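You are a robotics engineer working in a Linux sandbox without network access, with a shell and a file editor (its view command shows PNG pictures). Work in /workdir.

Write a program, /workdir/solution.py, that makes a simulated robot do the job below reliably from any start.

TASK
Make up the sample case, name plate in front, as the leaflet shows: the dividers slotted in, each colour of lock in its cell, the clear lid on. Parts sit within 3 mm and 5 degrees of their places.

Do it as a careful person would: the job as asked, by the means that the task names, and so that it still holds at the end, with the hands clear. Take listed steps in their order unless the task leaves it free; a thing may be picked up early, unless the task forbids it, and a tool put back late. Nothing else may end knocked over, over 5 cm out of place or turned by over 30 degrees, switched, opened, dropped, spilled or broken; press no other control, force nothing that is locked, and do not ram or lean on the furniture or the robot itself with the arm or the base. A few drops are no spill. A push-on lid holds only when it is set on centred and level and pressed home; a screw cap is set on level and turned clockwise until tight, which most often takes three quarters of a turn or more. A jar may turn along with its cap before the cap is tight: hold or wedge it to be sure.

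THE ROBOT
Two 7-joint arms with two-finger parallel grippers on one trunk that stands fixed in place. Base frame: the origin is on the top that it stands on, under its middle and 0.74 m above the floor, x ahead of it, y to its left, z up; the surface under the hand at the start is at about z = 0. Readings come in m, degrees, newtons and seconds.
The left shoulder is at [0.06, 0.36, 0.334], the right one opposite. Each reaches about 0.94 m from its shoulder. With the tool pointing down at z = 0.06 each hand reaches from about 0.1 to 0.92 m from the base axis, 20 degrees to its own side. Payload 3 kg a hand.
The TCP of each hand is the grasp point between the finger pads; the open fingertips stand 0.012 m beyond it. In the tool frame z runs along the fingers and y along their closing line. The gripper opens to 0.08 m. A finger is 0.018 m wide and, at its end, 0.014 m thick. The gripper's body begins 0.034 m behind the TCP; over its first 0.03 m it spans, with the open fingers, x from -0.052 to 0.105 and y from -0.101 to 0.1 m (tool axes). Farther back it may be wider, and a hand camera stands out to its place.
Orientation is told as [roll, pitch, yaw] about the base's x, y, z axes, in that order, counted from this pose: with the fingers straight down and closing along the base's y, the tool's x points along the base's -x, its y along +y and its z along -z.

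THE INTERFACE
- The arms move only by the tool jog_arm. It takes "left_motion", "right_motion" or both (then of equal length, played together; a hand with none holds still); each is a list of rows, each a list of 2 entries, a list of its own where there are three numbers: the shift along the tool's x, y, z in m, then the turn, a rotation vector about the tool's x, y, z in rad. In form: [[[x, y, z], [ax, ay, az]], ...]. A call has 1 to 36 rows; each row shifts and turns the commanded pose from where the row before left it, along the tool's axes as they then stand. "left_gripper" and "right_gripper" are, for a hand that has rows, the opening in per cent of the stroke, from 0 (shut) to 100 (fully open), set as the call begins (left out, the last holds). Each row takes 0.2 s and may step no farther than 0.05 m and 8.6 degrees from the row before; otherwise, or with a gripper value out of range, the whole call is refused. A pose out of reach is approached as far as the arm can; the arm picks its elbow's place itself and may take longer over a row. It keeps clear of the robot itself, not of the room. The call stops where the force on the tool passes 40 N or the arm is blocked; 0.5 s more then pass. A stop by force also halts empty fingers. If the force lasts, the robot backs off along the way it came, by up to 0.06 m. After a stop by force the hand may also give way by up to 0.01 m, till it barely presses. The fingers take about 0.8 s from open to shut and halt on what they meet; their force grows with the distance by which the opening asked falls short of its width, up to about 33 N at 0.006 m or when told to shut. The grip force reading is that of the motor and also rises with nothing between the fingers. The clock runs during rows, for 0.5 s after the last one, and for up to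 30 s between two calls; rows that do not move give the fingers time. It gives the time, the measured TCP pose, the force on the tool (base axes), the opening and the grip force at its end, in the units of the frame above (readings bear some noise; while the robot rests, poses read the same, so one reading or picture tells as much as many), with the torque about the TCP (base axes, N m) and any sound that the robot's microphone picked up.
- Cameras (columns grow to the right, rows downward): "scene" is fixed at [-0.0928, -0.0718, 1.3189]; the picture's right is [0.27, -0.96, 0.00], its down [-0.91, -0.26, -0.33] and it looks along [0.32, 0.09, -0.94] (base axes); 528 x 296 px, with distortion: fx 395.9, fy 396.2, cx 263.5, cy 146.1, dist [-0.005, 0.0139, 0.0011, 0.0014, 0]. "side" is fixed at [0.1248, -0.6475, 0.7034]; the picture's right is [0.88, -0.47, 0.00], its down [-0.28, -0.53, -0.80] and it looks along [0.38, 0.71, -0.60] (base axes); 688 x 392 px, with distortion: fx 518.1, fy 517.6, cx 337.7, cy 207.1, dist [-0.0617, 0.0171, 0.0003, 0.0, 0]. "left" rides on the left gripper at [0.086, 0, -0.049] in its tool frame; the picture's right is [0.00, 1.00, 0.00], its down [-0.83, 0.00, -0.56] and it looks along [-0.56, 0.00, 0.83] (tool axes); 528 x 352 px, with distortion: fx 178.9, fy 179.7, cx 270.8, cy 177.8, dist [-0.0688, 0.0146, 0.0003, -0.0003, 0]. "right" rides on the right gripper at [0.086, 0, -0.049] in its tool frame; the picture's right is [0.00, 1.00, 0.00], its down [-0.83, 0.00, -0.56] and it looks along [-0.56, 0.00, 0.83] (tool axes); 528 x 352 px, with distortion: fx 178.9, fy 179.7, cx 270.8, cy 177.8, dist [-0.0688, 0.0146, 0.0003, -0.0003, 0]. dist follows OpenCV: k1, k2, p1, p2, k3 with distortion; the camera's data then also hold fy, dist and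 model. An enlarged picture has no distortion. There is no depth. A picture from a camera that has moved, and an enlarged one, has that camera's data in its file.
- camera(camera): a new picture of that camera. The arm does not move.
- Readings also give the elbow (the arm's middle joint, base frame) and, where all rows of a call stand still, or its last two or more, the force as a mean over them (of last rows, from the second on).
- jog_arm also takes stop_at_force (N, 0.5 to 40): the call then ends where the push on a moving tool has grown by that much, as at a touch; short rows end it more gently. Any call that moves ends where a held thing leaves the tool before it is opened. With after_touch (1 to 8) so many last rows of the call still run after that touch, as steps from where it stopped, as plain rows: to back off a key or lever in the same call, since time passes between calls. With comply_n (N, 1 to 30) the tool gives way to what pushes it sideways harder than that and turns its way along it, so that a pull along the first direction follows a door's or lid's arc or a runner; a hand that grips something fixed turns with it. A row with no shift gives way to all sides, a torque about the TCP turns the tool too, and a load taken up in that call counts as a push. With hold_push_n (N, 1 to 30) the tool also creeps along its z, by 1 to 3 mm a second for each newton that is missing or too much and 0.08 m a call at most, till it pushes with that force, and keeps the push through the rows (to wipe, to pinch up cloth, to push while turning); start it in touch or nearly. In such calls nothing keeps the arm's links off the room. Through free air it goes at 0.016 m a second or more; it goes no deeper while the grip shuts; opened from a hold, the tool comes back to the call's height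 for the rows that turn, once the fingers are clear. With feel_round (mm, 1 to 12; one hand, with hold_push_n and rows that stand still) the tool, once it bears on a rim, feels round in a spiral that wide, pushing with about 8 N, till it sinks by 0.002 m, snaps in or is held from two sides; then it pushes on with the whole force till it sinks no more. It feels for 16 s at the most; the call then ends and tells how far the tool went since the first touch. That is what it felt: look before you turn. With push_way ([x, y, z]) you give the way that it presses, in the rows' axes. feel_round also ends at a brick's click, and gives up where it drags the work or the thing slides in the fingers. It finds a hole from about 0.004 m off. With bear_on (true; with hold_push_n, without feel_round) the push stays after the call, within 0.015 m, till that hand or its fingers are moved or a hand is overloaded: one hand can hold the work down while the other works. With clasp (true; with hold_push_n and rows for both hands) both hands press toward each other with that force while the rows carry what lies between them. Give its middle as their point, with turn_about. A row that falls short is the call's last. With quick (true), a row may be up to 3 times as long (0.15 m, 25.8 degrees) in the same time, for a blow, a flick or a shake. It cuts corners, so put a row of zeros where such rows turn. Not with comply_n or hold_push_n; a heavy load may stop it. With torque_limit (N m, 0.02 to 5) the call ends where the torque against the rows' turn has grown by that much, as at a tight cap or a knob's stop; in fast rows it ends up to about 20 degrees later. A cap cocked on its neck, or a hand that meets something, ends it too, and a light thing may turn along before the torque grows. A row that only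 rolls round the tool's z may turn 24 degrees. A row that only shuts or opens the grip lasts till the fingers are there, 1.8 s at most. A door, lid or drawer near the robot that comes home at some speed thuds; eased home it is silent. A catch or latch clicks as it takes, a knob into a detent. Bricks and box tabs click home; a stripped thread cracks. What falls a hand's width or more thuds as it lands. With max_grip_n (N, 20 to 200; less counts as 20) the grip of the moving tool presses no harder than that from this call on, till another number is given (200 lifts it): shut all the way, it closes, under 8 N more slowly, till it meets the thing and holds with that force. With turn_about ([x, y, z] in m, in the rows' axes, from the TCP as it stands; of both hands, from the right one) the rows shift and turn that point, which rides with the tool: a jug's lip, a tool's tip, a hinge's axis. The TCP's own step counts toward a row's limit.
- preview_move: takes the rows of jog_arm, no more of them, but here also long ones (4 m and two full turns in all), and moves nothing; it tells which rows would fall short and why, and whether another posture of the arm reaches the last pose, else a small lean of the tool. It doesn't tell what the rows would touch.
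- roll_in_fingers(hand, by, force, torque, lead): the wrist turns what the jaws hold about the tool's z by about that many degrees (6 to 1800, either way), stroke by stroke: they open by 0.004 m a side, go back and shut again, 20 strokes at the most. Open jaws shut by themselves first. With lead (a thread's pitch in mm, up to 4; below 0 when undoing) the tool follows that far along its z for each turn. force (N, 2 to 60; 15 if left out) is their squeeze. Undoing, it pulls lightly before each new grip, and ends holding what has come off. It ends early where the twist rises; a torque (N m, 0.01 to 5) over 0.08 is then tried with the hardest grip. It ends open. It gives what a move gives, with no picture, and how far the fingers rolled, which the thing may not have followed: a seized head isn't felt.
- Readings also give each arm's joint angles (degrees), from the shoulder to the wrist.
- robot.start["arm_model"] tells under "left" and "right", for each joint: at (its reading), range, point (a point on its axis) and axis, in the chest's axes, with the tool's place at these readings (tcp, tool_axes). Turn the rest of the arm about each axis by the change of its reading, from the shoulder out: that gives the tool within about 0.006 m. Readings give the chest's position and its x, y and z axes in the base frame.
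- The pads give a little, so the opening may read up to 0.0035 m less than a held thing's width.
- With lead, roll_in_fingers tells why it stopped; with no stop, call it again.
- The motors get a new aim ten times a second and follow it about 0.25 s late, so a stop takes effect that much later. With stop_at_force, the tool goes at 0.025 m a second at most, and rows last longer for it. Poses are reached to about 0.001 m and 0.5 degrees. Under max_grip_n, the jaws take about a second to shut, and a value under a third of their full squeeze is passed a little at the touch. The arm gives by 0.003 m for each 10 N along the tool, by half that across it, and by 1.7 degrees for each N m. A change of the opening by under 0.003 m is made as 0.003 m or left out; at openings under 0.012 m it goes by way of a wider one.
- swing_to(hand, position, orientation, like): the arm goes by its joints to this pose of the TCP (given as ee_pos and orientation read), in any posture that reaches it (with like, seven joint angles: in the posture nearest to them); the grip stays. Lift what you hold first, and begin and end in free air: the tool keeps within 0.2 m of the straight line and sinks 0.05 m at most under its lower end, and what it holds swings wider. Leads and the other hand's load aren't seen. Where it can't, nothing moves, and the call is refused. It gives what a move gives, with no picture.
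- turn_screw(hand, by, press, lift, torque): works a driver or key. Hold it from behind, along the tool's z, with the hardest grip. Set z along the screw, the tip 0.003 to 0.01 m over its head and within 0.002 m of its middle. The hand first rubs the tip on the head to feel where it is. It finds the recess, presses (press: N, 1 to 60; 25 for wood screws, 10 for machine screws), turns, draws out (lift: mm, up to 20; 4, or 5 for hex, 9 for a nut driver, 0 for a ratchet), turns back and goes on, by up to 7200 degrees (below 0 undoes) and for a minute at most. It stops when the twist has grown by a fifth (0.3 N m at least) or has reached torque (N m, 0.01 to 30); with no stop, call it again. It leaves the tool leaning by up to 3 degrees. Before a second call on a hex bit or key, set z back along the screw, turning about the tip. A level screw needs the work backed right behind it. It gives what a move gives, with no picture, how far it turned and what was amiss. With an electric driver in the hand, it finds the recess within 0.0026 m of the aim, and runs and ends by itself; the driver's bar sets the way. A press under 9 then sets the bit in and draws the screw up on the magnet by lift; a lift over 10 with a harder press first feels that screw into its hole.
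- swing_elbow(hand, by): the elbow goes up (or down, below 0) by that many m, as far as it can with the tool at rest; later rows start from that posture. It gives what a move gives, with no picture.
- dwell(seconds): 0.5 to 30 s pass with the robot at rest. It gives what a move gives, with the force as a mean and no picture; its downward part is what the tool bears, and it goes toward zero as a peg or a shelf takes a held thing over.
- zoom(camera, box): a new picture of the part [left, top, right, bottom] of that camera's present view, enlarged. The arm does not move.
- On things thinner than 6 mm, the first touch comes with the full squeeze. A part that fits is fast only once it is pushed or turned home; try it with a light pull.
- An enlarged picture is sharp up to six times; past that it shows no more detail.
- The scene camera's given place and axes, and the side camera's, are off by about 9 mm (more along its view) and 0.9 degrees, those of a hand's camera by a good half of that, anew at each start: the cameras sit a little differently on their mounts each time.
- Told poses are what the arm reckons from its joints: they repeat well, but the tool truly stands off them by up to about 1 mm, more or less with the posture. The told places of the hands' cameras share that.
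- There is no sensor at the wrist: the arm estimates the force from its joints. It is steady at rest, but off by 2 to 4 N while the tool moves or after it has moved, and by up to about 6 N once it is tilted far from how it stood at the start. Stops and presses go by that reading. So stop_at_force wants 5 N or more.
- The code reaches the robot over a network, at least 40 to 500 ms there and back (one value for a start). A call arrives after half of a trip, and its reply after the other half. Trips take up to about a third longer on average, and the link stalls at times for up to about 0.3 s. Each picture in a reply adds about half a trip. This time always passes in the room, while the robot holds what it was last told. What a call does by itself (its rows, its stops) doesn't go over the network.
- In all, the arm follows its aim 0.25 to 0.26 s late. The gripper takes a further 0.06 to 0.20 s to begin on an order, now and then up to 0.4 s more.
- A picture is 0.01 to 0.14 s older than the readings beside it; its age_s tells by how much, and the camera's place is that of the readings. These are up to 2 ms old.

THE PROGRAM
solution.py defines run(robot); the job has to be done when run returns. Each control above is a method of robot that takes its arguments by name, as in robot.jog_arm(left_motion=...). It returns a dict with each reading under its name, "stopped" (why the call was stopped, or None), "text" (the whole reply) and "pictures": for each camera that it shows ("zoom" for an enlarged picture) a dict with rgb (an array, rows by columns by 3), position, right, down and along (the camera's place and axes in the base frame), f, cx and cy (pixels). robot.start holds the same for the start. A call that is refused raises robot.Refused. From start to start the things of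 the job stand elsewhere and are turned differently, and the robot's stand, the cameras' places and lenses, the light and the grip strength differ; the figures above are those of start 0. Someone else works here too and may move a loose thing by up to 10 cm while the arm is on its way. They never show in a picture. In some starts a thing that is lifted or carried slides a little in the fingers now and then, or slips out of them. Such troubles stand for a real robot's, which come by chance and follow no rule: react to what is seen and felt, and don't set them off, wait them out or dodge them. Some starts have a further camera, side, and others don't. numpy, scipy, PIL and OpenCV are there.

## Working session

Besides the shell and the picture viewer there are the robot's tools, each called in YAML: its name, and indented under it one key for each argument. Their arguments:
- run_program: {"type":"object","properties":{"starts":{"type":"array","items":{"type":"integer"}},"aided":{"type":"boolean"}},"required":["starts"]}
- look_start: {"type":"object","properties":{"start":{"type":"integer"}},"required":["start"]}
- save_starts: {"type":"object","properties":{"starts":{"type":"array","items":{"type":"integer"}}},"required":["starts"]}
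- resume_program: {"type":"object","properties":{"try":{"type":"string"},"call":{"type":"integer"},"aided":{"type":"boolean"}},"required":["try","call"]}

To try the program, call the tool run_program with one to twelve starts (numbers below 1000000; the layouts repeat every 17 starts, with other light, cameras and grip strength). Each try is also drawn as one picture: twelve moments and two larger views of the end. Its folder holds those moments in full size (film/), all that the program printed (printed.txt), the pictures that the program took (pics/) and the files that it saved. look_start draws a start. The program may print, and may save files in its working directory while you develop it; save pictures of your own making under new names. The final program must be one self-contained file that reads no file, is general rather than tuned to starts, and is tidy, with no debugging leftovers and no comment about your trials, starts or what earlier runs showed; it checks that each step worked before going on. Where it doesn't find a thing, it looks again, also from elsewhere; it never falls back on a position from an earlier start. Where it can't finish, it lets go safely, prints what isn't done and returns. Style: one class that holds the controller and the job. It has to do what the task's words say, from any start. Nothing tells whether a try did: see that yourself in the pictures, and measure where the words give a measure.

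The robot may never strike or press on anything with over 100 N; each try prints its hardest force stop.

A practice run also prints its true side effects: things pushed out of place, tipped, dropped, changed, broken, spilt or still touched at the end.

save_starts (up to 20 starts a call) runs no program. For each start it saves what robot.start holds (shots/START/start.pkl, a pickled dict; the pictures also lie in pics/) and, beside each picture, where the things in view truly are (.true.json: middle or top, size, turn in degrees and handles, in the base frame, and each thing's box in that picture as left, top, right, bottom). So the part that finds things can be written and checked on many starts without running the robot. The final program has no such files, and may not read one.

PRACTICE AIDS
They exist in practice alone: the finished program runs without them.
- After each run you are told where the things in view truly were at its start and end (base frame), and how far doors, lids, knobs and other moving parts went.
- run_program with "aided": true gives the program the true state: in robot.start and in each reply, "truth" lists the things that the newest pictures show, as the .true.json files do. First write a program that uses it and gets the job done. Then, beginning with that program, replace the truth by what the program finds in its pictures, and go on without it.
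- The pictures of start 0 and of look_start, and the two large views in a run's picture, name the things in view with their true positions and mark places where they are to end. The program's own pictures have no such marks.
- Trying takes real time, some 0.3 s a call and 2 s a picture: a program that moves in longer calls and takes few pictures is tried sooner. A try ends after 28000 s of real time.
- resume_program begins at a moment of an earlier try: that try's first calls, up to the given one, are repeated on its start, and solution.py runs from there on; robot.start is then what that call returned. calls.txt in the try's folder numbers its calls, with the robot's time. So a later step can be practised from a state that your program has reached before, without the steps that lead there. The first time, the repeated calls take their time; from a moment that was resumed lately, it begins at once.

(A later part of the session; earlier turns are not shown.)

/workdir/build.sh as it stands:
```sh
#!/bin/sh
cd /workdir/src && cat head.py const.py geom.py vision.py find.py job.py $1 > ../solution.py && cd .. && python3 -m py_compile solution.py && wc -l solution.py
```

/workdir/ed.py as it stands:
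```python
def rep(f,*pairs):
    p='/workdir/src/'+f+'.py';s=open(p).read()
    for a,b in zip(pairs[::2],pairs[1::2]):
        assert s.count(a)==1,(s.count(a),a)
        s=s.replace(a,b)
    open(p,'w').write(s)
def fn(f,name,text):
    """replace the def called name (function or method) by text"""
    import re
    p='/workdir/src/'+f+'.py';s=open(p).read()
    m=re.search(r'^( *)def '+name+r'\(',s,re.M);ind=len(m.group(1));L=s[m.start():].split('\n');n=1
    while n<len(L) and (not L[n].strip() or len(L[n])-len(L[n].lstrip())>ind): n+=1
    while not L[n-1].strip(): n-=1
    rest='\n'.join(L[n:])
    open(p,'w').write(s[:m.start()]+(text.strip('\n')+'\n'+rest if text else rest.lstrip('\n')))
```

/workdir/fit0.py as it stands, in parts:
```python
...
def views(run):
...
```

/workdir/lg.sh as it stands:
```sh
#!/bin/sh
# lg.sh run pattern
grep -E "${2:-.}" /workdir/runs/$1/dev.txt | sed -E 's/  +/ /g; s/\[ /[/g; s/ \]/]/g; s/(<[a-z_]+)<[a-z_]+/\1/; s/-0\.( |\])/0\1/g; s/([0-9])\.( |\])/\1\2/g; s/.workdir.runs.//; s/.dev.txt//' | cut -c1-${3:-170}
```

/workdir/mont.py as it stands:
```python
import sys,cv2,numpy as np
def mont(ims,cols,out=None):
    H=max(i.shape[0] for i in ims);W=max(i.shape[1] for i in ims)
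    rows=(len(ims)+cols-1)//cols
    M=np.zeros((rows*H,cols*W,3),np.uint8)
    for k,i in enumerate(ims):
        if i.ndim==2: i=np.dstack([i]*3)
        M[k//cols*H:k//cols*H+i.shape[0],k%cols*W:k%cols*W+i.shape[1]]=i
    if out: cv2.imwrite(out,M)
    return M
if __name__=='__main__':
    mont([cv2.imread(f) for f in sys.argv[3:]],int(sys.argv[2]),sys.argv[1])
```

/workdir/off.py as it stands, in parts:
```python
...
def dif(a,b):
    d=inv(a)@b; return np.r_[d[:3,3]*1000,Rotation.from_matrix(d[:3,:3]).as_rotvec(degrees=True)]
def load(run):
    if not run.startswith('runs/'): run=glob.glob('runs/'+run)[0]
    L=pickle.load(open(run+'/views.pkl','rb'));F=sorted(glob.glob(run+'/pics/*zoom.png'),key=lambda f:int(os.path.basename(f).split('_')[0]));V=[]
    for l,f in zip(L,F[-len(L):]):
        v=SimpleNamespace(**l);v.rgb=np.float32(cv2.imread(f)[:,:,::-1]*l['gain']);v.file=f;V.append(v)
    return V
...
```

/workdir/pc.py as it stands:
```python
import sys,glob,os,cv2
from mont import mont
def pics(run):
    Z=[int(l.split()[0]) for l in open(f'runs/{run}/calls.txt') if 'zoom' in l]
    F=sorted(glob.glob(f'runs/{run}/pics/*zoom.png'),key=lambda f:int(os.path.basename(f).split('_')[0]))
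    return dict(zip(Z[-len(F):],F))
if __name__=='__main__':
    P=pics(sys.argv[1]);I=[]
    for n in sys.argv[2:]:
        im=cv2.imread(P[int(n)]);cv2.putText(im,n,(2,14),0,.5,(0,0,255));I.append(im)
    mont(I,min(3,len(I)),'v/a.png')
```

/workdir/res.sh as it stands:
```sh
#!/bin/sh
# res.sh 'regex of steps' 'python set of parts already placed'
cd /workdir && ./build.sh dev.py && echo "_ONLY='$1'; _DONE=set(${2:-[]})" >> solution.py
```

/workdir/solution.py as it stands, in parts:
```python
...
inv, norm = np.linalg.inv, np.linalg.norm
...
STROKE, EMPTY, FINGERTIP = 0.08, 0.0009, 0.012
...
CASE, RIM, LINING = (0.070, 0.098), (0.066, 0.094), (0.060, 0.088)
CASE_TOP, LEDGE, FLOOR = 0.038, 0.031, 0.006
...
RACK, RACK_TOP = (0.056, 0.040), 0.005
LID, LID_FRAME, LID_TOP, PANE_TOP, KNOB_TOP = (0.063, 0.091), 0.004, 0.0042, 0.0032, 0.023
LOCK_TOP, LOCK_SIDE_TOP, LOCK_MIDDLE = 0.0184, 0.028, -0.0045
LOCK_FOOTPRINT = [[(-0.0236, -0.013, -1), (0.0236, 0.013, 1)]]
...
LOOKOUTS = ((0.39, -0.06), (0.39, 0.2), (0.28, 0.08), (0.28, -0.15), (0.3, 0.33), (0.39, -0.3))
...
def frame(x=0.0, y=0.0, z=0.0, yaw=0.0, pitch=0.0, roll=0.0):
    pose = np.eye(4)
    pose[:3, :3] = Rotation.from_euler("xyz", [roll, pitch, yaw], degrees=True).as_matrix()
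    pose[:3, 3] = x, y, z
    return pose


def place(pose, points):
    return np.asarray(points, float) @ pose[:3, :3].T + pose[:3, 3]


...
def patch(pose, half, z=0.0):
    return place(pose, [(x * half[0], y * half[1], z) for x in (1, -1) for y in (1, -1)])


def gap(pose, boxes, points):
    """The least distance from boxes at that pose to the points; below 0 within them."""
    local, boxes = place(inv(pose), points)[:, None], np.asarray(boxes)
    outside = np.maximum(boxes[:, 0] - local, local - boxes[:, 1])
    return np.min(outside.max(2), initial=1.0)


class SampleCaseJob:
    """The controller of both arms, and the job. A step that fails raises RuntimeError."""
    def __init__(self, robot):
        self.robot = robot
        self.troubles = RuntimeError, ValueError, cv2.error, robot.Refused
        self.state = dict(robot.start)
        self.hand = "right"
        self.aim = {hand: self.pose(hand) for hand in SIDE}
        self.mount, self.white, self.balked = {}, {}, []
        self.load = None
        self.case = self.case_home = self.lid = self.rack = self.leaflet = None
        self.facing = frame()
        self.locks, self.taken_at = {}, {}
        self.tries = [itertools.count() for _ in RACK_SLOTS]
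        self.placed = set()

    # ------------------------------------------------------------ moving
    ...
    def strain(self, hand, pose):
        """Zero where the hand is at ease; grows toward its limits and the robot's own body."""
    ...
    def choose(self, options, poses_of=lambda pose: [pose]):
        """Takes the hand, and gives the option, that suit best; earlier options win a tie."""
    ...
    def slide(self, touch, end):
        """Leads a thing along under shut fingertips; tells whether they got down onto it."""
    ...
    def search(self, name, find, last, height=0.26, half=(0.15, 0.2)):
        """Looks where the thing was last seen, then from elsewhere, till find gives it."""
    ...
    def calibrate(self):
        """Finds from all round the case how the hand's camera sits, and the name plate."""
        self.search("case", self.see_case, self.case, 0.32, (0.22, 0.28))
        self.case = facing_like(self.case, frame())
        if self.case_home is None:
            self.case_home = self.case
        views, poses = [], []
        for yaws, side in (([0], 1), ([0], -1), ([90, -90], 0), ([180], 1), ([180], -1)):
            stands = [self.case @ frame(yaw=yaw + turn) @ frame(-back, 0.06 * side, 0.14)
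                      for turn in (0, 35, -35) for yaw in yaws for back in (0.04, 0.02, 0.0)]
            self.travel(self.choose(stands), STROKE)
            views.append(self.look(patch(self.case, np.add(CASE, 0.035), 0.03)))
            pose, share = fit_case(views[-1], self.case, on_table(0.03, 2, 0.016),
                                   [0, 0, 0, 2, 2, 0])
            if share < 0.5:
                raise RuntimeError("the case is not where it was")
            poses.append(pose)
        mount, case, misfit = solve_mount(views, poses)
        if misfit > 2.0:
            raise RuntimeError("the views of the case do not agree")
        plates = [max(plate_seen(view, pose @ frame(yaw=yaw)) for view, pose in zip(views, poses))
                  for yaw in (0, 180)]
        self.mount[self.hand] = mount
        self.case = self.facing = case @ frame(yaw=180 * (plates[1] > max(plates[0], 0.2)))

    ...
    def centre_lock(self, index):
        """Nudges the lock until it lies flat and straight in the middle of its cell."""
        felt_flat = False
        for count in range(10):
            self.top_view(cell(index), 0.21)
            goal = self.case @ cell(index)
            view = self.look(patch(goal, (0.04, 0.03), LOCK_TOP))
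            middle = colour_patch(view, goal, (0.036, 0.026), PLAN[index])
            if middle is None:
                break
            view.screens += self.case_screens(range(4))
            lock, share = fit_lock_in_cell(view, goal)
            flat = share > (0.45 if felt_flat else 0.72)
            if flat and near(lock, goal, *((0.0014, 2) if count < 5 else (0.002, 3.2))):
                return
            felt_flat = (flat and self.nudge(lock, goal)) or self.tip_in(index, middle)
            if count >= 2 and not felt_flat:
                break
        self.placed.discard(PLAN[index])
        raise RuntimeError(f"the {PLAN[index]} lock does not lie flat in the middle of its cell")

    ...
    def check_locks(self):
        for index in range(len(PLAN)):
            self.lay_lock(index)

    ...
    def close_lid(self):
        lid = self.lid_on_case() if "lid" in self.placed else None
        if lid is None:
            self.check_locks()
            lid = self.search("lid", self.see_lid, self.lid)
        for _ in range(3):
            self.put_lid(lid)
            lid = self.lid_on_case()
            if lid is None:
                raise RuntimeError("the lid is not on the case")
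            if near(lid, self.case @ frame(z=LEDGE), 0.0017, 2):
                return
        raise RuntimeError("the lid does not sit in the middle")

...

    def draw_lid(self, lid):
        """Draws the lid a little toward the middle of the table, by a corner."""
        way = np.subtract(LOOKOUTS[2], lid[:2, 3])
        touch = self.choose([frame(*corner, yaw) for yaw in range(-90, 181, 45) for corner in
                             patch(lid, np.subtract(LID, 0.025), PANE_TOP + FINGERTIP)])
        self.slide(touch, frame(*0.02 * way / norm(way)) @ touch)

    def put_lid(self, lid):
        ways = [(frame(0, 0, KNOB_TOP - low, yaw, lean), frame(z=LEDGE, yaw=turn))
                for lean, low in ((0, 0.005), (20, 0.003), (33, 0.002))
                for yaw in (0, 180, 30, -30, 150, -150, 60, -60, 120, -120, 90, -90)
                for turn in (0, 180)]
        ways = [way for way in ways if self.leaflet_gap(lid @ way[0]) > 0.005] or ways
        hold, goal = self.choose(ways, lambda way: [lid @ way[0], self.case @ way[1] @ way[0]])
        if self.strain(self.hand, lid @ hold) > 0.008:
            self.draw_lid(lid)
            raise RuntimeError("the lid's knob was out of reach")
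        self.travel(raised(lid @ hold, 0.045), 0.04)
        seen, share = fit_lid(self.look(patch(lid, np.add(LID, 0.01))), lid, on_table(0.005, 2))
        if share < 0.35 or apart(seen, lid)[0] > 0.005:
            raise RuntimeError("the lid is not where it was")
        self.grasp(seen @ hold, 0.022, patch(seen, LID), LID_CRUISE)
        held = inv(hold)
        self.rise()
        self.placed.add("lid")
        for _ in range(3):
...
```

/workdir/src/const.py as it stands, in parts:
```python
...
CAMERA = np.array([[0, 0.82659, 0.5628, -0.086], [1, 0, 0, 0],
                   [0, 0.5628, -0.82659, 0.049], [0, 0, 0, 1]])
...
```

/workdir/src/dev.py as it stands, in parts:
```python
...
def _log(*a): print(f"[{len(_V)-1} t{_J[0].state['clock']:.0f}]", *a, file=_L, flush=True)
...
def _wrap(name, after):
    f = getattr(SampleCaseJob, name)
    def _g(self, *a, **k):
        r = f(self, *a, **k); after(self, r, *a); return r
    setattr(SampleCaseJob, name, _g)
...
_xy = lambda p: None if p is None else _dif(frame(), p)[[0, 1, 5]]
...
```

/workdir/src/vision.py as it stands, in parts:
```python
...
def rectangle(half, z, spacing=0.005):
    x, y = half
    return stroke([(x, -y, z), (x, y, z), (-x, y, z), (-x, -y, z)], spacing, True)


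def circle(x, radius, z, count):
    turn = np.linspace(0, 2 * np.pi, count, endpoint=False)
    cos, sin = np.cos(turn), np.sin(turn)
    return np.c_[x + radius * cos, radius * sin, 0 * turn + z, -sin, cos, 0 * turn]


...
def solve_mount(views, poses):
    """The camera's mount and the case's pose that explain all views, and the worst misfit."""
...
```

```bash
cd /workdir && ./lg.sh 055_start122 'mount|fit calib' 150 | sed -n '7,26p'; ./lg.sh 055_start122 'mount' | tail -3; ./lg.sh 055_start111 'mount'; python3 off.py 055_start122 7 8 9 10 11
```

```text
[5 t34] mount left [2.2 4.4 -6.6 -0.8 0.1 0.3] [270 -36.9 0 0 0 5.8]
[7 t56] fit calibrate<calibrate_hand le case [-0.4 -0.4 -0.3 0.4 -0.1 0.1] 0.87 err [2.4 3.9 -5.5] -0.1 tilt 0
[8 t59] fit calibrate<calibrate_hand le case [1 0.5 -0.8 -0.2 1.1 -0.1] 0.60 err [3.8 4.4 -5] -0.3 tilt 0
[9 t63] fit calibrate<calibrate_hand le case [-0.2 -0.4 -0.3 0 0.3 0] 0.91 err [-3.2 3.1 -6.1] -0.2 tilt 0
[10 t68] fit calibrate<calibrate_hand le case [-0.1 0.3 -0.6 0 0.7 -0.1] 0.94 err [-2.3 -3.1 -5.5] -0.1 tilt 0
[11 t70] fit calibrate<calibrate_hand le case [-0.4 -0.1 -0.5 0.1 0 -0.2] 0.85 err [-2.3 -3.2 -7] -0.2 tilt 0
[11 t70] solve_mount 4.6
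[13 t86] fit calibrate<calibrate_hand le case [-0.4 -0.4 -0.3 0.4 0 0.1] 0.88 err [2.6 3.7 -5.6] -0.1 tilt 0
[14 t88] fit calibrate<calibrate_hand le case [0.9 0.6 -0.6 -0.2 1.3 -0.2] 0.62 err [3.7 4.6 -5.1] -0.4 tilt 0
[15 t93] fit calibrate<calibrate_hand le case [-0.2 -0.4 -0.3 -0.1 0.1 0] 0.90 err [-3.3 3 -5.9] -0.2 tilt 0
[16 t98] fit calibrate<calibrate_hand le case [-0.2 0.3 -0.6 0 0.7 -0.1] 0.86 err [-2.5 -3.2 -5.4] -0.2 tilt 0
[17 t100] fit calibrate<calibrate_hand le case [-0.4 -0.1 -0.5 0.1 0 -0.2] 0.86 err [-2.1 -3.4 -6.7] -0.1 tilt 0
[17 t100] solve_mount 4.56
[19 t116] fit calibrate<calibrate_hand le case [-0.4 -0.4 -0.3 0.4 0 0.1] 0.88 err [2.7 3.7 -5.5] -0.1 tilt 0
[20 t119] fit calibrate<calibrate_hand le case [1 0.6 -0.5 -0.2 1.2 -0.2] 0.62 err [3.9 4.6 -5] -0.4 tilt 0
[21 t123] fit calibrate<calibrate_hand le case [-0.2 -0.5 -0.2 0 0.2 0] 0.89 err [-3.2 2.8 -5.9] -0.2 tilt 0
[22 t128] fit calibrate<calibrate_hand le case [-0.1 0.4 -0.6 0 0.7 -0.1] 0.89 err [-2 -3.2 -5.2] -0.2 tilt 0
[23 t131] fit calibrate<calibrate_hand le case [-0.3 -0.1 -0.4 0.2 0 -0.2] 0.84 err [-1.9 -3.2 -6.4] -0.1 tilt 0
[23 t131] solve_mount 4.35
[25 t148] fit calibrate<calibrate_hand le case [-0.3 -0.4 -0.4 0.4 -0.1 0.1] 0.89 err [3.1 3.9 -5.3] -0.1 tilt 0
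[35 t194] solve_mount 4.7
[41 t225] solve_mount 0.63
[41 t225] mount right [-4.7 3 -6.4 0.5 0.4 0.4] [270.2 -36.6 0 0 0 5.8]
[5 t35] solve_mount 0.36
[5 t35] mount left [-3.6 -0.7 -2.2 0 -0.4 0.3] [227 8.7 0 0 0 4.6]
[11 t72] solve_mount 0.61
[11 t72] mount right [-0.2 -4.8 13.7 -0.2 0.2 -0.4] [227.4 9.2 0 0 0 4.6]
```

View /workdir/v/a.png

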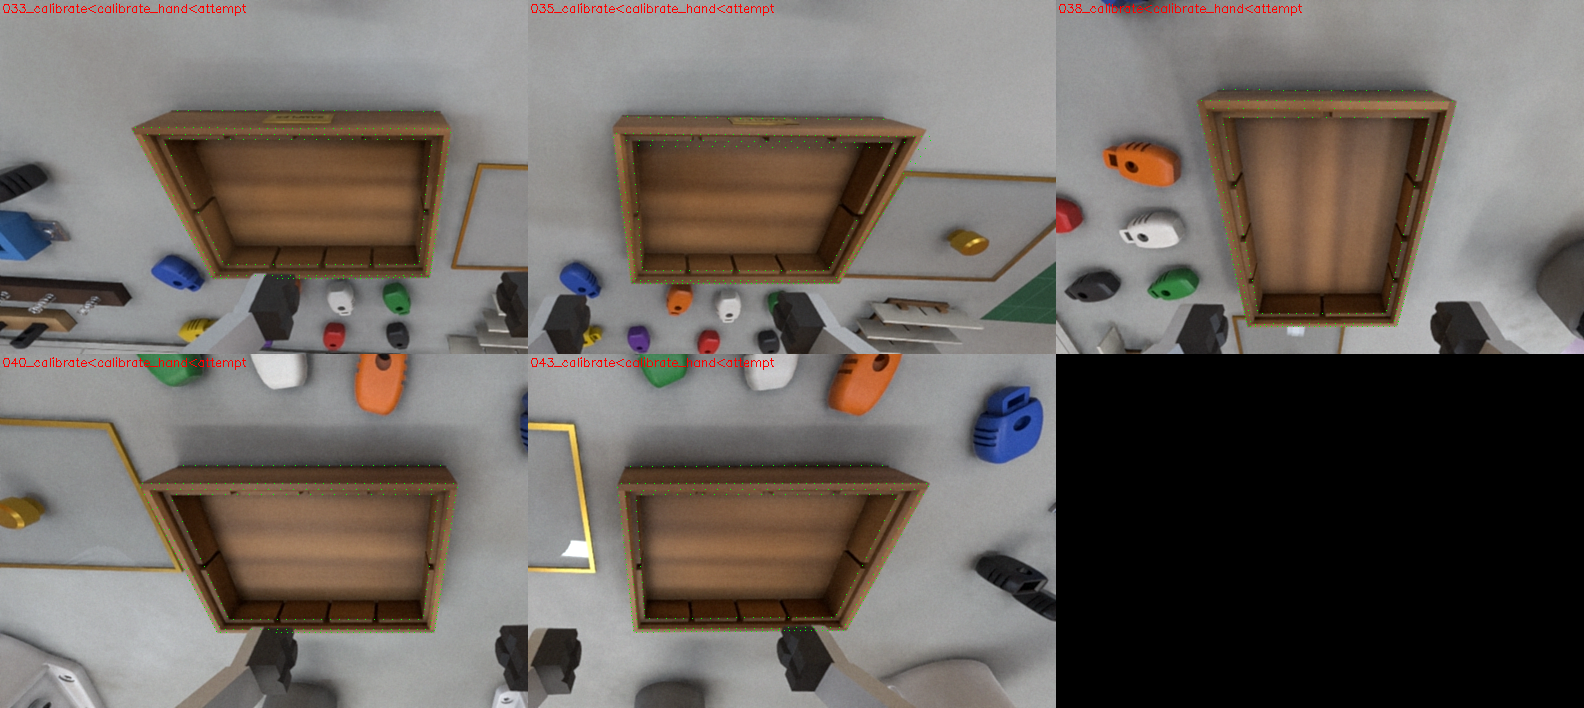

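```bash
cd /workdir && cat > t50.py <<'E'
from off import *
out=[]
for r in sorted(glob.glob('runs/04[346]_start*')+glob.glob('runs/055*')):
    L=[SimpleNamespace(**l) for l in pickle.load(open(r+'/views.pkl','rb')) if l['tag'].startswith('calibrate')]
    for k in range(0,len(L)-4,5):
        V=L[k:k+5]
        if len({v.side for v in V})>1 or not all(v.fits for v in V): continue
        P=[v.fits[-1][2] for v in V]
        m,c,e=solve_mount(V,P)
        S=[solve_mount(*zip(*s)) for s in itertools.combinations(zip(V,P),4)]
        if e>1.3:
            b=min(S,key=lambda s:s[2]);print(r[5:],V[0].side,round(e,2),np.array([s[2] for s in S]),dif(CAMERA,b[0]),dif(m,b[0]))
        else: out.append([abs(dif(m,s[0])) for s in S])
out=np.array(out);print(len(out));print(out.max(0))
E
python3 t50.py
```

```text
055_start122 right 4.6 [3.45 4.31 4.24 0.33 4.43] [-5.18  3.2  -6.75  0.55  0.53  0.32] [ 0.92  2.64 -0.31  0.6  -0.17  0.63]
055_start122 right 4.56 [3.62 4.28 4.23 0.5  4.28] [-4.84  3.01 -6.62  0.53  0.44  0.35] [ 1.12  2.65 -0.27  0.62 -0.21  0.62]
055_start122 right 4.35 [3.49 4.12 3.97 0.3  4.05] [-4.92  2.98 -6.44  0.51  0.47  0.31] [ 1.21  2.53 -0.25  0.58 -0.23  0.62]
055_start122 right 4.73 [3.59 4.45 4.3  0.37 4.4 ] [-4.95  2.87 -6.53  0.55  0.48  0.33] [ 1.1   2.59 -0.35  0.59 -0.19  0.65]
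055_start122 right 4.7 [3.83 4.5  4.28 0.65 4.27] [-4.67  2.9  -6.52  0.53  0.42  0.39] [ 1.23  2.66 -0.31  0.61 -0.22  0.66]
28
[[0.16 0.13 0.1  0.03 0.05 0.05]
 [0.26 0.18 0.11 0.04 0.07 0.09]
 [0.15 0.16 0.06 0.04 0.03 0.02]
 [0.25 0.14 0.09 0.03 0.07 0.09]
 [0.21 0.15 0.09 0.04 0.05 0.09]]
```

```bash
cd /workdir && cp -r src src_047 && python3 - <<'E'
from ed import *
rep('job','''        mount, case, misfit = solve_mount(views, poses)
        if misfit > 2.0:
''','''        mount, case, misfit = agreed_mount(views, poses)
        if misfit > 2.0:
''')
s=open('src/vision.py').read().rstrip('\n')+'''


def agreed_mount(views, poses):
    """The same from all the views or, where that is far better, from all but one."""
    fewer = min((solve_mount(*zip(*some))
                 for some in itertools.combinations(zip(views, poses), len(views) - 1)),
                key=lambda solution: solution[2])
    whole = solve_mount(views, poses)
    return whole if whole[2] < fewer[2] + 0.7 else fewer

'''
open('src/vision.py','w').write(s)
rep('job','''            self.check_locks()
            lid = self.search("lid", self.see_lid, self.lid)
''','''            self.check_locks()
            lid = self.free_lid()
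''')
fn('job','draw_lid','''
    def knob_strain(self, lid):
        """The strain of taking the lid with an upright hand, with a little reach to spare."""
        return max(min(self.strain(hand, frame(*spot, yaw))
                       for hand in SIDE for yaw in range(0, 360, 30))
                   for spot in place(lid, circle(0, 0.016, KNOB_TOP, 6)[:, :3]))

    def draw_lid(self, lid):
        """Draws the lid by a corner to where it is easier to take, past the case and the rack."""
        things = np.vstack([place(pose, rectangle(half, 0)[:, :3])
                            for pose, half in ((self.case, CASE), (self.rack, RACK))])

        def cost(shift):
            goal = shift @ lid
            crowding = max(0.0, 0.008 - gap(goal, LID_FOOTPRINT, things))
            return self.knob_strain(goal) + 0.6 * crowding + 0.02 * norm(goal[:2, 3] - LOOKOUTS[2])

        shift = min((frame(*spot) for spot in circle(0, 0.025, 0, 16)[:, :3]), key=cost)
        corners = patch(lid, np.subtract(LID, 0.025), PANE_TOP + FINGERTIP)
        touches = [frame(*corner, yaw) for corner in corners[np.argsort(-corners @ shift[:3, 3])]
                   for yaw in range(-90, 181, 45)]
        touch = self.choose(touches, lambda touch: [touch, shift @ touch])
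        self.slide(touch, shift @ touch)
        self.lid = shift @ lid

    def free_lid(self):
        """Finds the lid and gets it within easy reach; gives its pose."""
        for tries_left in range(7, -1, -1):
            lid = self.search("lid", self.see_lid, self.lid)
            if self.knob_strain(lid) < 0.001 or not tries_left:
                break
            self.draw_lid(lid)
        return lid
''')
rep('job','''        ways = [(frame(0, 0, KNOB_TOP - low, yaw, lean), frame(z=LEDGE, yaw=turn))
                for lean, low in ((0, 0.005), (20, 0.003), (33, 0.002))
''','''        ways = [(frame(0, 0, KNOB_TOP - 0.005, yaw), frame(z=LEDGE, yaw=turn))
''','''        if self.strain(self.hand, lid @ hold) > 0.008:
            self.draw_lid(lid)
            raise RuntimeError("the lid's knob was out of reach")
''','')
rep('const','''LOCK_TOP, LOCK_SIDE_TOP''','''LID_FOOTPRINT = [[(-LID[0], -LID[1], -1), (*LID, 1)]]
LOCK_TOP, LOCK_SIDE_TOP''')
E
cat >> src/dev.py <<'E'
_wrap('free_lid', lambda s, r, *a: _log('free_lid', _xy(r), round(s.knob_strain(r), 4)))
E
./build.sh && cat > t51.py <<'E'
from solution import *
import time
j=SampleCaseJob.__new__(SampleCaseJob);j.balked=[]
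t=time.time()
for y in np.arange(0.46,0.04,-0.03):
    print('%.2f'%y,' '.join('%3d'%(1000*j.knob_strain(frame(x,y))) for x in np.arange(0.06,0.42,0.03)))
print((time.time()-t)/168)
E
python3 t51.py
for s in 047_start111 047_start112 051_start115; do python3 - <<E
from pc import pics
P=sorted(pics('$s'))
# first call of the run of eight paired looks (the lock check before the lid)
print('$s',[P[i] for i in range(len(P)-8) if all(P[i+2*k]==P[i]+3*k and P[i+2*k+1]==P[i]+3*k+1 for k in range(3)) and P[i-2]!=P[i]-3], P[-1])
E
done
```

```text
1723 solution.py
0.46 358 296 216 148 107  83  89  88  74  47  18   0
0.43 349 293 225 154 104  71  60  67  71  56  27   0
0.40 358 305 230 151 105  60  32  38  47  52  33   3
0.37 369 321 246 167 112  55  20  10  19  29  27   5
0.34 367 323 245 168 115  57  19   0   0   1  11   2
0.31 347 293 227 138  95  44  13   0   0   0   0   0
0.28 323 264 185 116  65  28   2   0   0   0   0   0
0.25 291 231 148  84  37  13   0   0   0   0   0   0
0.22 235 171  96  40  16   0   0   0   0   0   0   0
0.19 180 117  48   8   0   0   0   0   0   0   0   0
0.16 152  92  32   0   0   0   0   0   0   0   0   0
0.13 152  92  32   0   0   0   0   0   0   0   0   0
0.10 152  92  32   0   0   0   0   0   0   0   0   0
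0.07 152  92  32   0   0   0   0   0   0   0   0   0
0.04 152  92  32   0   0   0   0   0   0   0   0   0
0.03131183414232163
047_start111 [479, 511] 557
047_start112 [425, 481, 517] 564
051_start115 [578, 641, 700, 758] 824
```

```bash
cd /workdir && ./res.sh 'lid' '["red","orange","yellow","green","blue","purple","white","black"]'
```

```text
1819 solution.py
```

resume_program:
  try: "051_start114"
  call: 451
  aided: true

```text
start 114: the program crashed; ended at 1204 s after 68 calls; force stops 0; side effects: none; picture: runs/056_start114/film.png
truly, at the start (base frame, m): sample case middle [0.268, -0.05, 0.019], turned -79.0 degrees; long divider middle [0.492, 0.188, 0.017], turned -89.0 degrees; short divider middle [0.396, 0.186, 0.017], turned -89.0 degrees; short divider middle [0.428, 0.186, 0.017], turned -89.0 degrees; short divider middle [0.46, 0.187, 0.017], turned -89.0 degrees; red sample lock middle [0.504, -0.02, 0.009], turned -86.0 degrees; orange sample lock middle [0.367, -0.204, 0.009], turned -99.0 degrees; yellow sample lock middle [0.428, -0.073, 0.009], turned -74.0 degrees; green sample lock middle [0.397, 0.087, 0.009], turned -102.0 degrees; blue sample lock middle [0.446, -0.148, 0.009], turned -107.0 degrees; purple sample lock middle [0.502, -0.073, 0.009], turned -92.0 degrees; white sample lock middle [0.429, 0.012, 0.009], turned -93.0 degrees; black sample lock middle [0.502, 0.066, 0.009], turned -90.0 degrees; clear case lid middle [0.284, 0.227, 0.012], turned -81.0 degrees; sample leaflet middle [0.642, 0.071, 0.133], turned -90.0 degrees; large spring middle [0.43, -0.283, 0.021], turned -90.0 degrees
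truly, at the end (base frame, m): sample case middle [0.265, -0.052, 0.019], turned -81.0 degrees; long divider middle [0.266, -0.052, 0.018], turned -81.0 degrees; short divider middle [0.258, -0.008, 0.018], turned -170.0 degrees; short divider middle [0.265, -0.052, 0.018], turned -170.0 degrees; short divider middle [0.273, -0.097, 0.018], turned -170.0 degrees; red sample lock middle [0.285, 0.019, 0.015], turned -81.0 degrees; orange sample lock middle [0.291, -0.026, 0.015], turned -81.0 degrees; yellow sample lock middle [0.3, -0.069, 0.015], turned -79.0 degrees; green sample lock middle [0.306, -0.113, 0.015], turned -81.0 degrees; blue sample lock middle [0.224, 0.008, 0.015], turned -81.0 degrees; purple sample lock middle [0.231, -0.035, 0.015], turned -81.0 degrees; white sample lock middle [0.238, -0.079, 0.015], turned -80.0 degrees; black sample lock middle [0.246, -0.123, 0.015], turned -81.0 degrees; clear case lid middle [0.208, 0.291, 0.012], turned -81.0 degrees; divider holder middle [0.418, 0.186, 0.007], turned -89.0 degrees; orange cloth middle [0.269, 0.545, 0.018], its own corners [[0.174, 0.579, 0.001], [0.233, 0.453, 0.002], [0.39, 0.472, 0.001], [0.318, 0.634, 0.001]], 35% lying open
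Traceback (most recent call last):
  File "solution.py", line 1801, in run
    try: j.run()
         ~~~~~^^
  File "solution.py", line 1714, in run
    while steps and self.attempt(*steps[0]):
                    ~~~~~~~~~~~~^^^^^^^^^^^
  File "solution.py", line 1800, in <lambda>
    _a = j.attempt; j.placed |= _DONE; j.taken_at.update(globals().get('_TAKEN', {})); vars(j).update(globals().get('_SET', {})); j.attempt = lambda n, *a: _a(n, *a) if _re.search('camera|table|' + _ONLY, n) else True
                                                                                                                                                            ~~^^^^^^^
  File "solution.py", line 1757, in _g
    r = f(self, *a, **k); after(self, r, *a); return r
  File "solution.py", line 1699, in attempt
    step(*arguments)
    ~~~~^^^^^^^^^^^^
  File "solution.py", line 1610, in close_lid
    lid = self.free_lid()
  File "solution.py", line 1757, in _g
    r = f(self, *a, **k); after(self, r, *a); return r
  File "solution.py", line 1656, in free_lid
    self.draw_lid(lid)
    ~~~~~~~~~~~~~^^^^^
  File "solution.py", line 1634, in draw_lid
    things = np.vstack([place(pose, rectangle(half, 0)[:, :3])
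                        ~~~~~^^^^^^^^^^^^^^^^^^^^^^^^^^^^^^^^^
  File "solution.py", line 76, in place
    return np.asarray(points, float) @ pose[:3, :3].T + pose[:3, 3]
                                       ~~~~^^^^^^^^
TypeError: 'NoneType' object is not subscriptable
```

resume_program:
  try: "051_start115"
  call: 576
  aided: true

```text
start 115: the program crashed; ended at 1409 s after 86 calls; force stops 1, the hardest at 40 N; side effects: none; picture: runs/057_start115/film.png
truly, at the start (base frame, m): sample case middle [0.271, 0.014, 0.019], turned -105.0 degrees; long divider middle [0.492, 0.288, 0.017], turned -89.0 degrees; short divider middle [0.396, 0.286, 0.017], turned -89.0 degrees; short divider middle [0.428, 0.287, 0.017], turned -89.0 degrees; short divider middle [0.46, 0.288, 0.017], turned -89.0 degrees; red sample lock middle [0.503, 0.083, 0.009], turned -84.0 degrees; orange sample lock middle [0.427, 0.017, 0.009], turned -98.0 degrees; yellow sample lock middle [0.415, -0.1, 0.009], turned -121.0 degrees; green sample lock middle [0.435, 0.155, 0.009], turned 93.0 degrees; blue sample lock middle [0.461, -0.041, 0.009], turned -84.0 degrees; purple sample lock middle [0.496, 0.024, 0.009], turned -89.0 degrees; white sample lock middle [0.436, 0.107, 0.009], turned -87.0 degrees; black sample lock middle [0.502, 0.138, 0.009], turned -98.0 degrees; clear case lid middle [0.239, 0.315, 0.012], turned -52.0 degrees; sample leaflet middle [0.639, 0.16, 0.133], turned -90.0 degrees; divider holder middle [0.444, 0.287, 0.007], turned -89.0 degrees
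truly, at the end (base frame, m): sample case middle [0.263, 0.015, 0.019], turned -108.0 degrees; long divider middle [0.264, 0.015, 0.018], turned -108.0 degrees; short divider middle [0.277, 0.057, 0.018], turned 162.0 degrees; short divider middle [0.264, 0.015, 0.018], turned 162.0 degrees; short divider middle [0.25, -0.028, 0.018], turned 162.0 degrees; red sample lock middle [0.313, 0.07, 0.015], turned -107.0 degrees; orange sample lock middle [0.3, 0.027, 0.015], turned -107.0 degrees; yellow sample lock middle [0.287, -0.016, 0.015], turned -107.0 degrees; green sample lock middle [0.273, -0.059, 0.015], turned -107.0 degrees; blue sample lock middle [0.255, 0.089, 0.015], turned -108.0 degrees; purple sample lock middle [0.241, 0.046, 0.015], turned -108.0 degrees; white sample lock middle [0.228, 0.003, 0.015], turned -108.0 degrees; black sample lock middle [0.213, -0.04, 0.015], turned -107.0 degrees; clear case lid middle [0.209, 0.381, 0.012], turned -51.0 degrees; divider holder middle [0.417, 0.288, 0.007], turned -89.0 degrees; orange cloth middle [0.269, 0.645, 0.018], its own corners [[0.174, 0.679, 0.001], [0.233, 0.553, 0.002], [0.39, 0.572, 0.001], [0.318, 0.734, 0.001]], 35% lying open
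Traceback (most recent call last):
  File "solution.py", line 1801, in run
    try: j.run()
         ~~~~~^^
  File "solution.py", line 1714, in run
    while steps and self.attempt(*steps[0]):
                    ~~~~~~~~~~~~^^^^^^^^^^^
  File "solution.py", line 1800, in <lambda>
    _a = j.attempt; j.placed |= _DONE; j.taken_at.update(globals().get('_TAKEN', {})); vars(j).update(globals().get('_SET', {})); j.attempt = lambda n, *a: _a(n, *a) if _re.search('camera|table|' + _ONLY, n) else True
                                                                                                                                                            ~~^^^^^^^
  File "solution.py", line 1757, in _g
    r = f(self, *a, **k); after(self, r, *a); return r
  File "solution.py", line 1699, in attempt
    step(*arguments)
    ~~~~^^^^^^^^^^^^
  File "solution.py", line 1610, in close_lid
    lid = self.free_lid()
  File "solution.py", line 1757, in _g
    r = f(self, *a, **k); after(self, r, *a); return r
  File "solution.py", line 1656, in free_lid
    self.draw_lid(lid)
    ~~~~~~~~~~~~~^^^^^
  File "solution.py", line 1634, in draw_lid
    things = np.vstack([place(pose, rectangle(half, 0)[:, :3])
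                        ~~~~~^^^^^^^^^^^^^^^^^^^^^^^^^^^^^^^^^
  File "solution.py", line 76, in place
    return np.asarray(points, float) @ pose[:3, :3].T + pose[:3, 3]
                                       ~~~~^^^^^^^^
TypeError: 'NoneType' object is not subscriptable
```

resume_program:
  try: "047_start112"
  call: 423
  aided: true

```text
start 112: the program crashed; ended at 1060 s after 67 calls; force stops 0; side effects: none; picture: runs/058_start112/film.png
truly, at the start (base frame, m): sample case middle [0.236, -0.065, 0.019], turned -103.0 degrees; long divider middle [0.375, 0.194, 0.017], turned -107.0 degrees; short divider middle [0.283, 0.223, 0.017], turned -107.0 degrees; short divider middle [0.314, 0.213, 0.017], turned -107.0 degrees; short divider middle [0.345, 0.204, 0.017], turned -107.0 degrees; red sample lock middle [0.442, -0.021, 0.009], turned -81.0 degrees; orange sample lock middle [0.386, -0.07, 0.009], turned -92.0 degrees; yellow sample lock middle [0.488, -0.177, 0.009], turned -85.0 degrees; green sample lock middle [0.301, 0.102, 0.009], turned -103.0 degrees; blue sample lock middle [0.381, -0.191, 0.009], turned -101.0 degrees; purple sample lock middle [0.451, -0.119, 0.009], turned -96.0 degrees; white sample lock middle [0.371, 0.012, 0.009], turned -82.0 degrees; black sample lock middle [0.446, 0.089, 0.009], turned -85.0 degrees; clear case lid middle [0.122, 0.178, 0.012], turned -114.0 degrees; sample leaflet middle [0.591, 0.068, 0.133], turned -89.0 degrees; lock leaflet middle [0.589, -0.42, 0.133], turned -90.0 degrees
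truly, at the end (base frame, m): sample case middle [0.236, -0.065, 0.019], turned -103.0 degrees; long divider middle [0.237, -0.066, 0.018], turned -103.0 degrees; short divider middle [0.247, -0.022, 0.018], turned 167.0 degrees; short divider middle [0.237, -0.065, 0.018], turned 168.0 degrees; short divider middle [0.227, -0.11, 0.018], turned -13.0 degrees; red sample lock middle [0.282, -0.007, 0.015], turned -102.0 degrees; orange sample lock middle [0.271, -0.051, 0.015], turned -102.0 degrees; yellow sample lock middle [0.261, -0.094, 0.015], turned -103.0 degrees; green sample lock middle [0.251, -0.138, 0.015], turned -104.0 degrees; blue sample lock middle [0.221, 0.007, 0.015], turned -103.0 degrees; purple sample lock middle [0.211, -0.037, 0.015], turned -104.0 degrees; white sample lock middle [0.201, -0.081, 0.015], turned -102.0 degrees; black sample lock middle [0.192, -0.125, 0.015], turned -103.0 degrees; clear case lid middle [0.122, 0.178, 0.012], turned -114.0 degrees; divider holder middle [0.328, 0.209, 0.007], turned -107.0 degrees; orange cloth middle [0.219, 0.545, 0.018], its own corners [[0.124, 0.579, 0.001], [0.183, 0.453, 0.002], [0.34, 0.472, 0.001], [0.268, 0.634, 0.001]], 35% lying open
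Traceback (most recent call last):
  File "solution.py", line 1801, in run
    try: j.run()
         ~~~~~^^
  File "solution.py", line 1714, in run
    while steps and self.attempt(*steps[0]):
                    ~~~~~~~~~~~~^^^^^^^^^^^
  File "solution.py", line 1800, in <lambda>
    _a = j.attempt; j.placed |= _DONE; j.taken_at.update(globals().get('_TAKEN', {})); vars(j).update(globals().get('_SET', {})); j.attempt = lambda n, *a: _a(n, *a) if _re.search('camera|table|' + _ONLY, n) else True
                                                                                                                                                            ~~^^^^^^^
  File "solution.py", line 1757, in _g
    r = f(self, *a, **k); after(self, r, *a); return r
  File "solution.py", line 1699, in attempt
    step(*arguments)
    ~~~~^^^^^^^^^^^^
  File "solution.py", line 1610, in close_lid
    lid = self.free_lid()
  File "solution.py", line 1757, in _g
    r = f(self, *a, **k); after(self, r, *a); return r
  File "solution.py", line 1656, in free_lid
    self.draw_lid(lid)
    ~~~~~~~~~~~~~^^^^^
  File "solution.py", line 1634, in draw_lid
    things = np.vstack([place(pose, rectangle(half, 0)[:, :3])
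                        ~~~~~^^^^^^^^^^^^^^^^^^^^^^^^^^^^^^^^^
  File "solution.py", line 76, in place
    return np.asarray(points, float) @ pose[:3, :3].T + pose[:3, 3]
                                       ~~~~^^^^^^^^
TypeError: 'NoneType' object is not subscriptable
```

```bash
cd /workdir && for r in 056_start114 057_start115 058_start112; do echo $r; ./lg.sh $r 'held|STOP|TROUBLE|find_lid|free_lid|slide \[|feel put|solve_mount' 130 | grep -v solve_mount; done
```

```text
056_start114
[13 t1139] find_lid [215.3 246.6 8.9] 0.49
[13 t1139] find_lid [208.7 291.4 9.1] 1.00
[30 t1203] find_lid [208.2 291.8 9] 1.00
057_start115
[13 t1312] find_lid None 0.00
[13 t1312] find_lid [209.4 380.6 39.2] 0.95
[29 t1394] slide [0 0 0 0 0 0]
[32 t1408] find_lid [208.8 380.9 39.1] 0.95
058_start112
[13 t998] find_lid [123.3 175.9 -23.5] 1.00
[13 t998] find_lid [123.4 176.7 -23.4] 1.00
[30 t1060] find_lid [121.9 177.7 -23.4] 1.00
```

```bash
cd /workdir && python3 - <<'E'
from ed import *
rep('job','''        things = np.vstack([place(pose, rectangle(half, 0)[:, :3])
                            for pose, half in ((self.case, CASE), (self.rack, RACK))])
''','''        things = np.vstack([place(pose, rectangle(half, 0)[:, :3]) for pose, half
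                            in ((self.case, CASE), (self.rack, RACK)) if pose is not None])
''')
E
cat >> src/dev.py <<'E'
def _rack(s, r, *a):
    for t in s.robot.truth or []:
        if s.rack is None and s.placed and t['name'] == 'divider holder': s.rack = frame(*t['centre'][:2], 0, t['yaw'] + 90)
_wrap('see_lid', _rack)
E
./lg.sh 057_start115 'cell|slide \[|STOP' 130; python3 off.py 057_start115 29 31 27
```

```text
[15 t1340] cell [-0.4 1.1 0.3] 0.87 red err [1.2 0.5 0] -0.6 tilt 0
[17 t1343] cell [0.4 0.6 0.2] 0.92 ora err [1.2 0.1 0] -0.6 tilt 0
[19 t1346] cell [0.6 0.2 0.6] 0.95 yel err [0.5 0 0] -0.3 tilt 0
[21 t1349] cell [1.2 -0.1 0.7] 0.76 gre err [1.4 -0.1 0] -0.1 tilt 0
[23 t1352] cell [0.4 1 0.2] 0.88 blu err [1.3 -0.1 0] 0.3 tilt 0
[25 t1355] cell [-0.6 0.2 0.1] 0.90 pur err [0.2 -0.4 0] 0.2 tilt 0
[27 t1358] cell [0.4 0.1 0.2] 0.97 whi err [0.7 -0.1 0] 0.4 tilt 0
[29 t1362] cell [-0.4 -0.2 1.1] 0.69 bla err [1.2 0 0] 0.3 tilt 0
[29 t1394] slide [0 0 0 0 0 0]
[31 t1403] cell [-0.5 -0.2 1] 0.66 bla err [1.1 0.4 0] 0.1 tilt 0
```

View /workdir/v/a.png

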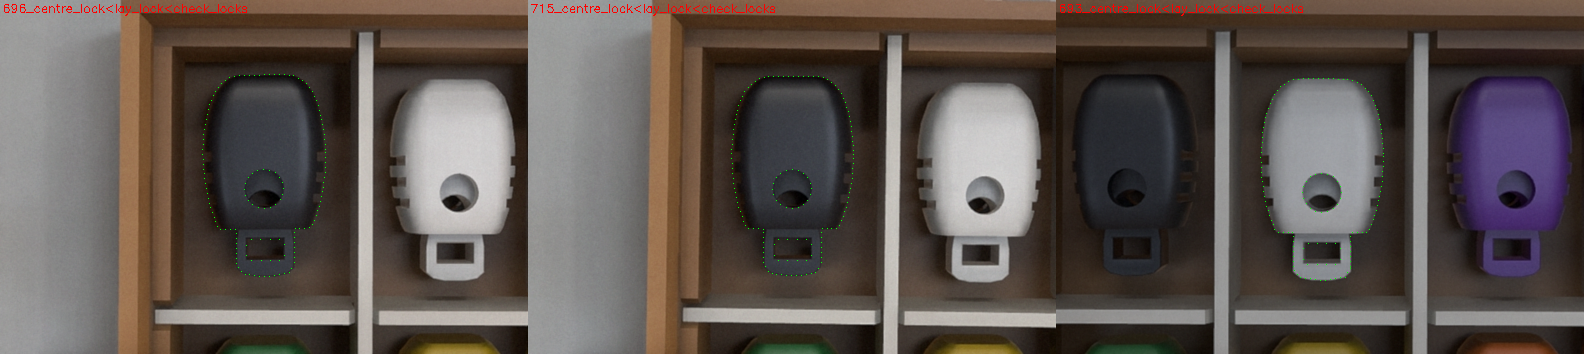

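```bash
cd /workdir && python3 - <<'E'
from ed import *
rep('job','''        self.placed = set()
''','''        self.placed, self.settled = set(), set()
''','''        felt_flat = False
        for count''','''        felt_flat = index in self.settled
        self.settled.discard(index)
        for count''','''(0.002, 3.2))):
                return
''','''(0.002, 3.2))):
                self.settled.add(index)
                return
''')
E
./res.sh 'lid' '["red","orange","yellow","green","blue","purple","white","black"]'; echo "_SET={'settled':set(range(8))}" >> solution.py
```

```text
1825 solution.py
```

resume_program:
  try: "051_start114"
  call: 451
  aided: true

```text
start 114: the program ran to its end; ended at 1322 s after 115 calls; force stops 0; side effects: none; picture: runs/059_start114/film.png
truly, at the start (base frame, m): sample case middle [0.268, -0.05, 0.019], turned -79.0 degrees; long divider middle [0.492, 0.188, 0.017], turned -89.0 degrees; short divider middle [0.396, 0.186, 0.017], turned -89.0 degrees; short divider middle [0.428, 0.186, 0.017], turned -89.0 degrees; short divider middle [0.46, 0.187, 0.017], turned -89.0 degrees; red sample lock middle [0.504, -0.02, 0.009], turned -86.0 degrees; orange sample lock middle [0.367, -0.204, 0.009], turned -99.0 degrees; yellow sample lock middle [0.428, -0.073, 0.009], turned -74.0 degrees; green sample lock middle [0.397, 0.087, 0.009], turned -102.0 degrees; blue sample lock middle [0.446, -0.148, 0.009], turned -107.0 degrees; purple sample lock middle [0.502, -0.073, 0.009], turned -92.0 degrees; white sample lock middle [0.429, 0.012, 0.009], turned -93.0 degrees; black sample lock middle [0.502, 0.066, 0.009], turned -90.0 degrees; clear case lid middle [0.284, 0.227, 0.012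], turned -81.0 degrees; sample leaflet middle [0.642, 0.071, 0.133], turned -90.0 degrees; large spring middle [0.43, -0.283, 0.021], turned -90.0 degrees
truly, at the end (base frame, m): sample case middle [0.265, -0.052, 0.019], turned -81.0 degrees; long divider middle [0.266, -0.052, 0.018], turned -81.0 degrees; short divider middle [0.258, -0.008, 0.018], turned -170.0 degrees; short divider middle [0.265, -0.052, 0.018], turned -170.0 degrees; short divider middle [0.273, -0.097, 0.018], turned -170.0 degrees; red sample lock middle [0.285, 0.019, 0.015], turned -81.0 degrees; orange sample lock middle [0.291, -0.026, 0.015], turned -81.0 degrees; yellow sample lock middle [0.3, -0.069, 0.015], turned -79.0 degrees; green sample lock middle [0.306, -0.113, 0.015], turned -81.0 degrees; blue sample lock middle [0.224, 0.008, 0.015], turned -81.0 degrees; purple sample lock middle [0.231, -0.035, 0.015], turned -81.0 degrees; white sample lock middle [0.238, -0.079, 0.015], turned -80.0 degrees; black sample lock middle [0.246, -0.123, 0.015], turned -81.0 degrees; clear case lid middle [0.266, -0.052, 0.042], turned -81.0 degrees; large spring middle [0.43, -0.467, 0.021], turned -90.0 degrees; large plunger middle [0.49, -0.511, 0.023], turned -90.0 degrees
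The case is made up.
13 worst mm 1.7 deg 2 tilt 0
```

resume_program:
  try: "051_start115"
  call: 576
  aided: true

```text
start 115: the program ran to its end; ended at 1546 s after 139 calls; force stops 0; side effects: none; picture: runs/060_start115/film.png
truly, at the start (base frame, m): sample case middle [0.271, 0.014, 0.019], turned -105.0 degrees; long divider middle [0.492, 0.288, 0.017], turned -89.0 degrees; short divider middle [0.396, 0.286, 0.017], turned -89.0 degrees; short divider middle [0.428, 0.287, 0.017], turned -89.0 degrees; short divider middle [0.46, 0.288, 0.017], turned -89.0 degrees; red sample lock middle [0.503, 0.083, 0.009], turned -84.0 degrees; orange sample lock middle [0.427, 0.017, 0.009], turned -98.0 degrees; yellow sample lock middle [0.415, -0.1, 0.009], turned -121.0 degrees; green sample lock middle [0.435, 0.155, 0.009], turned 93.0 degrees; blue sample lock middle [0.461, -0.041, 0.009], turned -84.0 degrees; purple sample lock middle [0.496, 0.024, 0.009], turned -89.0 degrees; white sample lock middle [0.436, 0.107, 0.009], turned -87.0 degrees; black sample lock middle [0.502, 0.138, 0.009], turned -98.0 degrees; clear case lid middle [0.239, 0.315, 0.012], turned -52.0 degrees; sample leaflet middle [0.639, 0.16, 0.133], turned -90.0 degrees; divider holder middle [0.444, 0.287, 0.007], turned -89.0 degrees
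truly, at the end (base frame, m): sample case middle [0.264, 0.015, 0.019], turned -108.0 degrees; long divider middle [0.264, 0.015, 0.018], turned -108.0 degrees; short divider middle [0.278, 0.057, 0.018], turned 162.0 degrees; short divider middle [0.264, 0.014, 0.018], turned 162.0 degrees; short divider middle [0.25, -0.028, 0.018], turned 162.0 degrees; red sample lock middle [0.314, 0.07, 0.015], turned -108.0 degrees; orange sample lock middle [0.3, 0.027, 0.015], turned -108.0 degrees; yellow sample lock middle [0.287, -0.016, 0.015], turned -107.0 degrees; green sample lock middle [0.274, -0.059, 0.015], turned -107.0 degrees; blue sample lock middle [0.256, 0.089, 0.015], turned -108.0 degrees; purple sample lock middle [0.241, 0.046, 0.015], turned -108.0 degrees; white sample lock middle [0.228, 0.003, 0.015], turned -108.0 degrees; black sample lock middle [0.213, -0.04, 0.015], turned -107.0 degrees; clear case lid middle [0.265, 0.014, 0.042], turned -108.0 degrees; return spring middle [0.46, -0.625, 0.023], turned -90.0 degrees; return spring middle [0.46, -0.69, 0.023], turned -90.0 degrees
The case is made up.
13 worst mm 1.6 deg 1 tilt 0
```

resume_program:
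  try: "047_start112"
  call: 423
  aided: true

```text
start 112: the program ran to its end; ended at 1149 s after 105 calls; force stops 0; side effects: none; picture: runs/061_start112/film.png
truly, at the start (base frame, m): sample case middle [0.236, -0.065, 0.019], turned -103.0 degrees; long divider middle [0.375, 0.194, 0.017], turned -107.0 degrees; short divider middle [0.283, 0.223, 0.017], turned -107.0 degrees; short divider middle [0.314, 0.213, 0.017], turned -107.0 degrees; short divider middle [0.345, 0.204, 0.017], turned -107.0 degrees; red sample lock middle [0.442, -0.021, 0.009], turned -81.0 degrees; orange sample lock middle [0.386, -0.07, 0.009], turned -92.0 degrees; yellow sample lock middle [0.488, -0.177, 0.009], turned -85.0 degrees; green sample lock middle [0.301, 0.102, 0.009], turned -103.0 degrees; blue sample lock middle [0.381, -0.191, 0.009], turned -101.0 degrees; purple sample lock middle [0.451, -0.119, 0.009], turned -96.0 degrees; white sample lock middle [0.371, 0.012, 0.009], turned -82.0 degrees; black sample lock middle [0.446, 0.089, 0.009], turned -85.0 degrees; clear case lid middle [0.122, 0.178, 0.012], turned -114.0 degrees; sample leaflet middle [0.591, 0.068, 0.133], turned -89.0 degrees; lock leaflet middle [0.589, -0.42, 0.133], turned -90.0 degrees
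truly, at the end (base frame, m): sample case middle [0.236, -0.065, 0.019], turned -103.0 degrees; long divider middle [0.237, -0.066, 0.018], turned -103.0 degrees; short divider middle [0.247, -0.022, 0.018], turned 167.0 degrees; short divider middle [0.237, -0.065, 0.018], turned 168.0 degrees; short divider middle [0.227, -0.109, 0.018], turned -13.0 degrees; red sample lock middle [0.282, -0.007, 0.015], turned -102.0 degrees; orange sample lock middle [0.271, -0.051, 0.015], turned -102.0 degrees; yellow sample lock middle [0.261, -0.094, 0.015], turned -103.0 degrees; green sample lock middle [0.251, -0.138, 0.015], turned -104.0 degrees; blue sample lock middle [0.221, 0.007, 0.015], turned -103.0 degrees; purple sample lock middle [0.211, -0.037, 0.015], turned -104.0 degrees; white sample lock middle [0.201, -0.08, 0.015], turned -102.0 degrees; black sample lock middle [0.192, -0.125, 0.015], turned -103.0 degrees; clear case lid middle [0.237, -0.065, 0.042], turned -103.0 degrees; large plunger middle [0.44, -0.511, 0.023], turned -90.0 degrees; large spring middle [0.38, -0.467, 0.021], turned -90.0 degrees
The case is made up.
13 worst mm 1.5 deg 1 tilt 0
```

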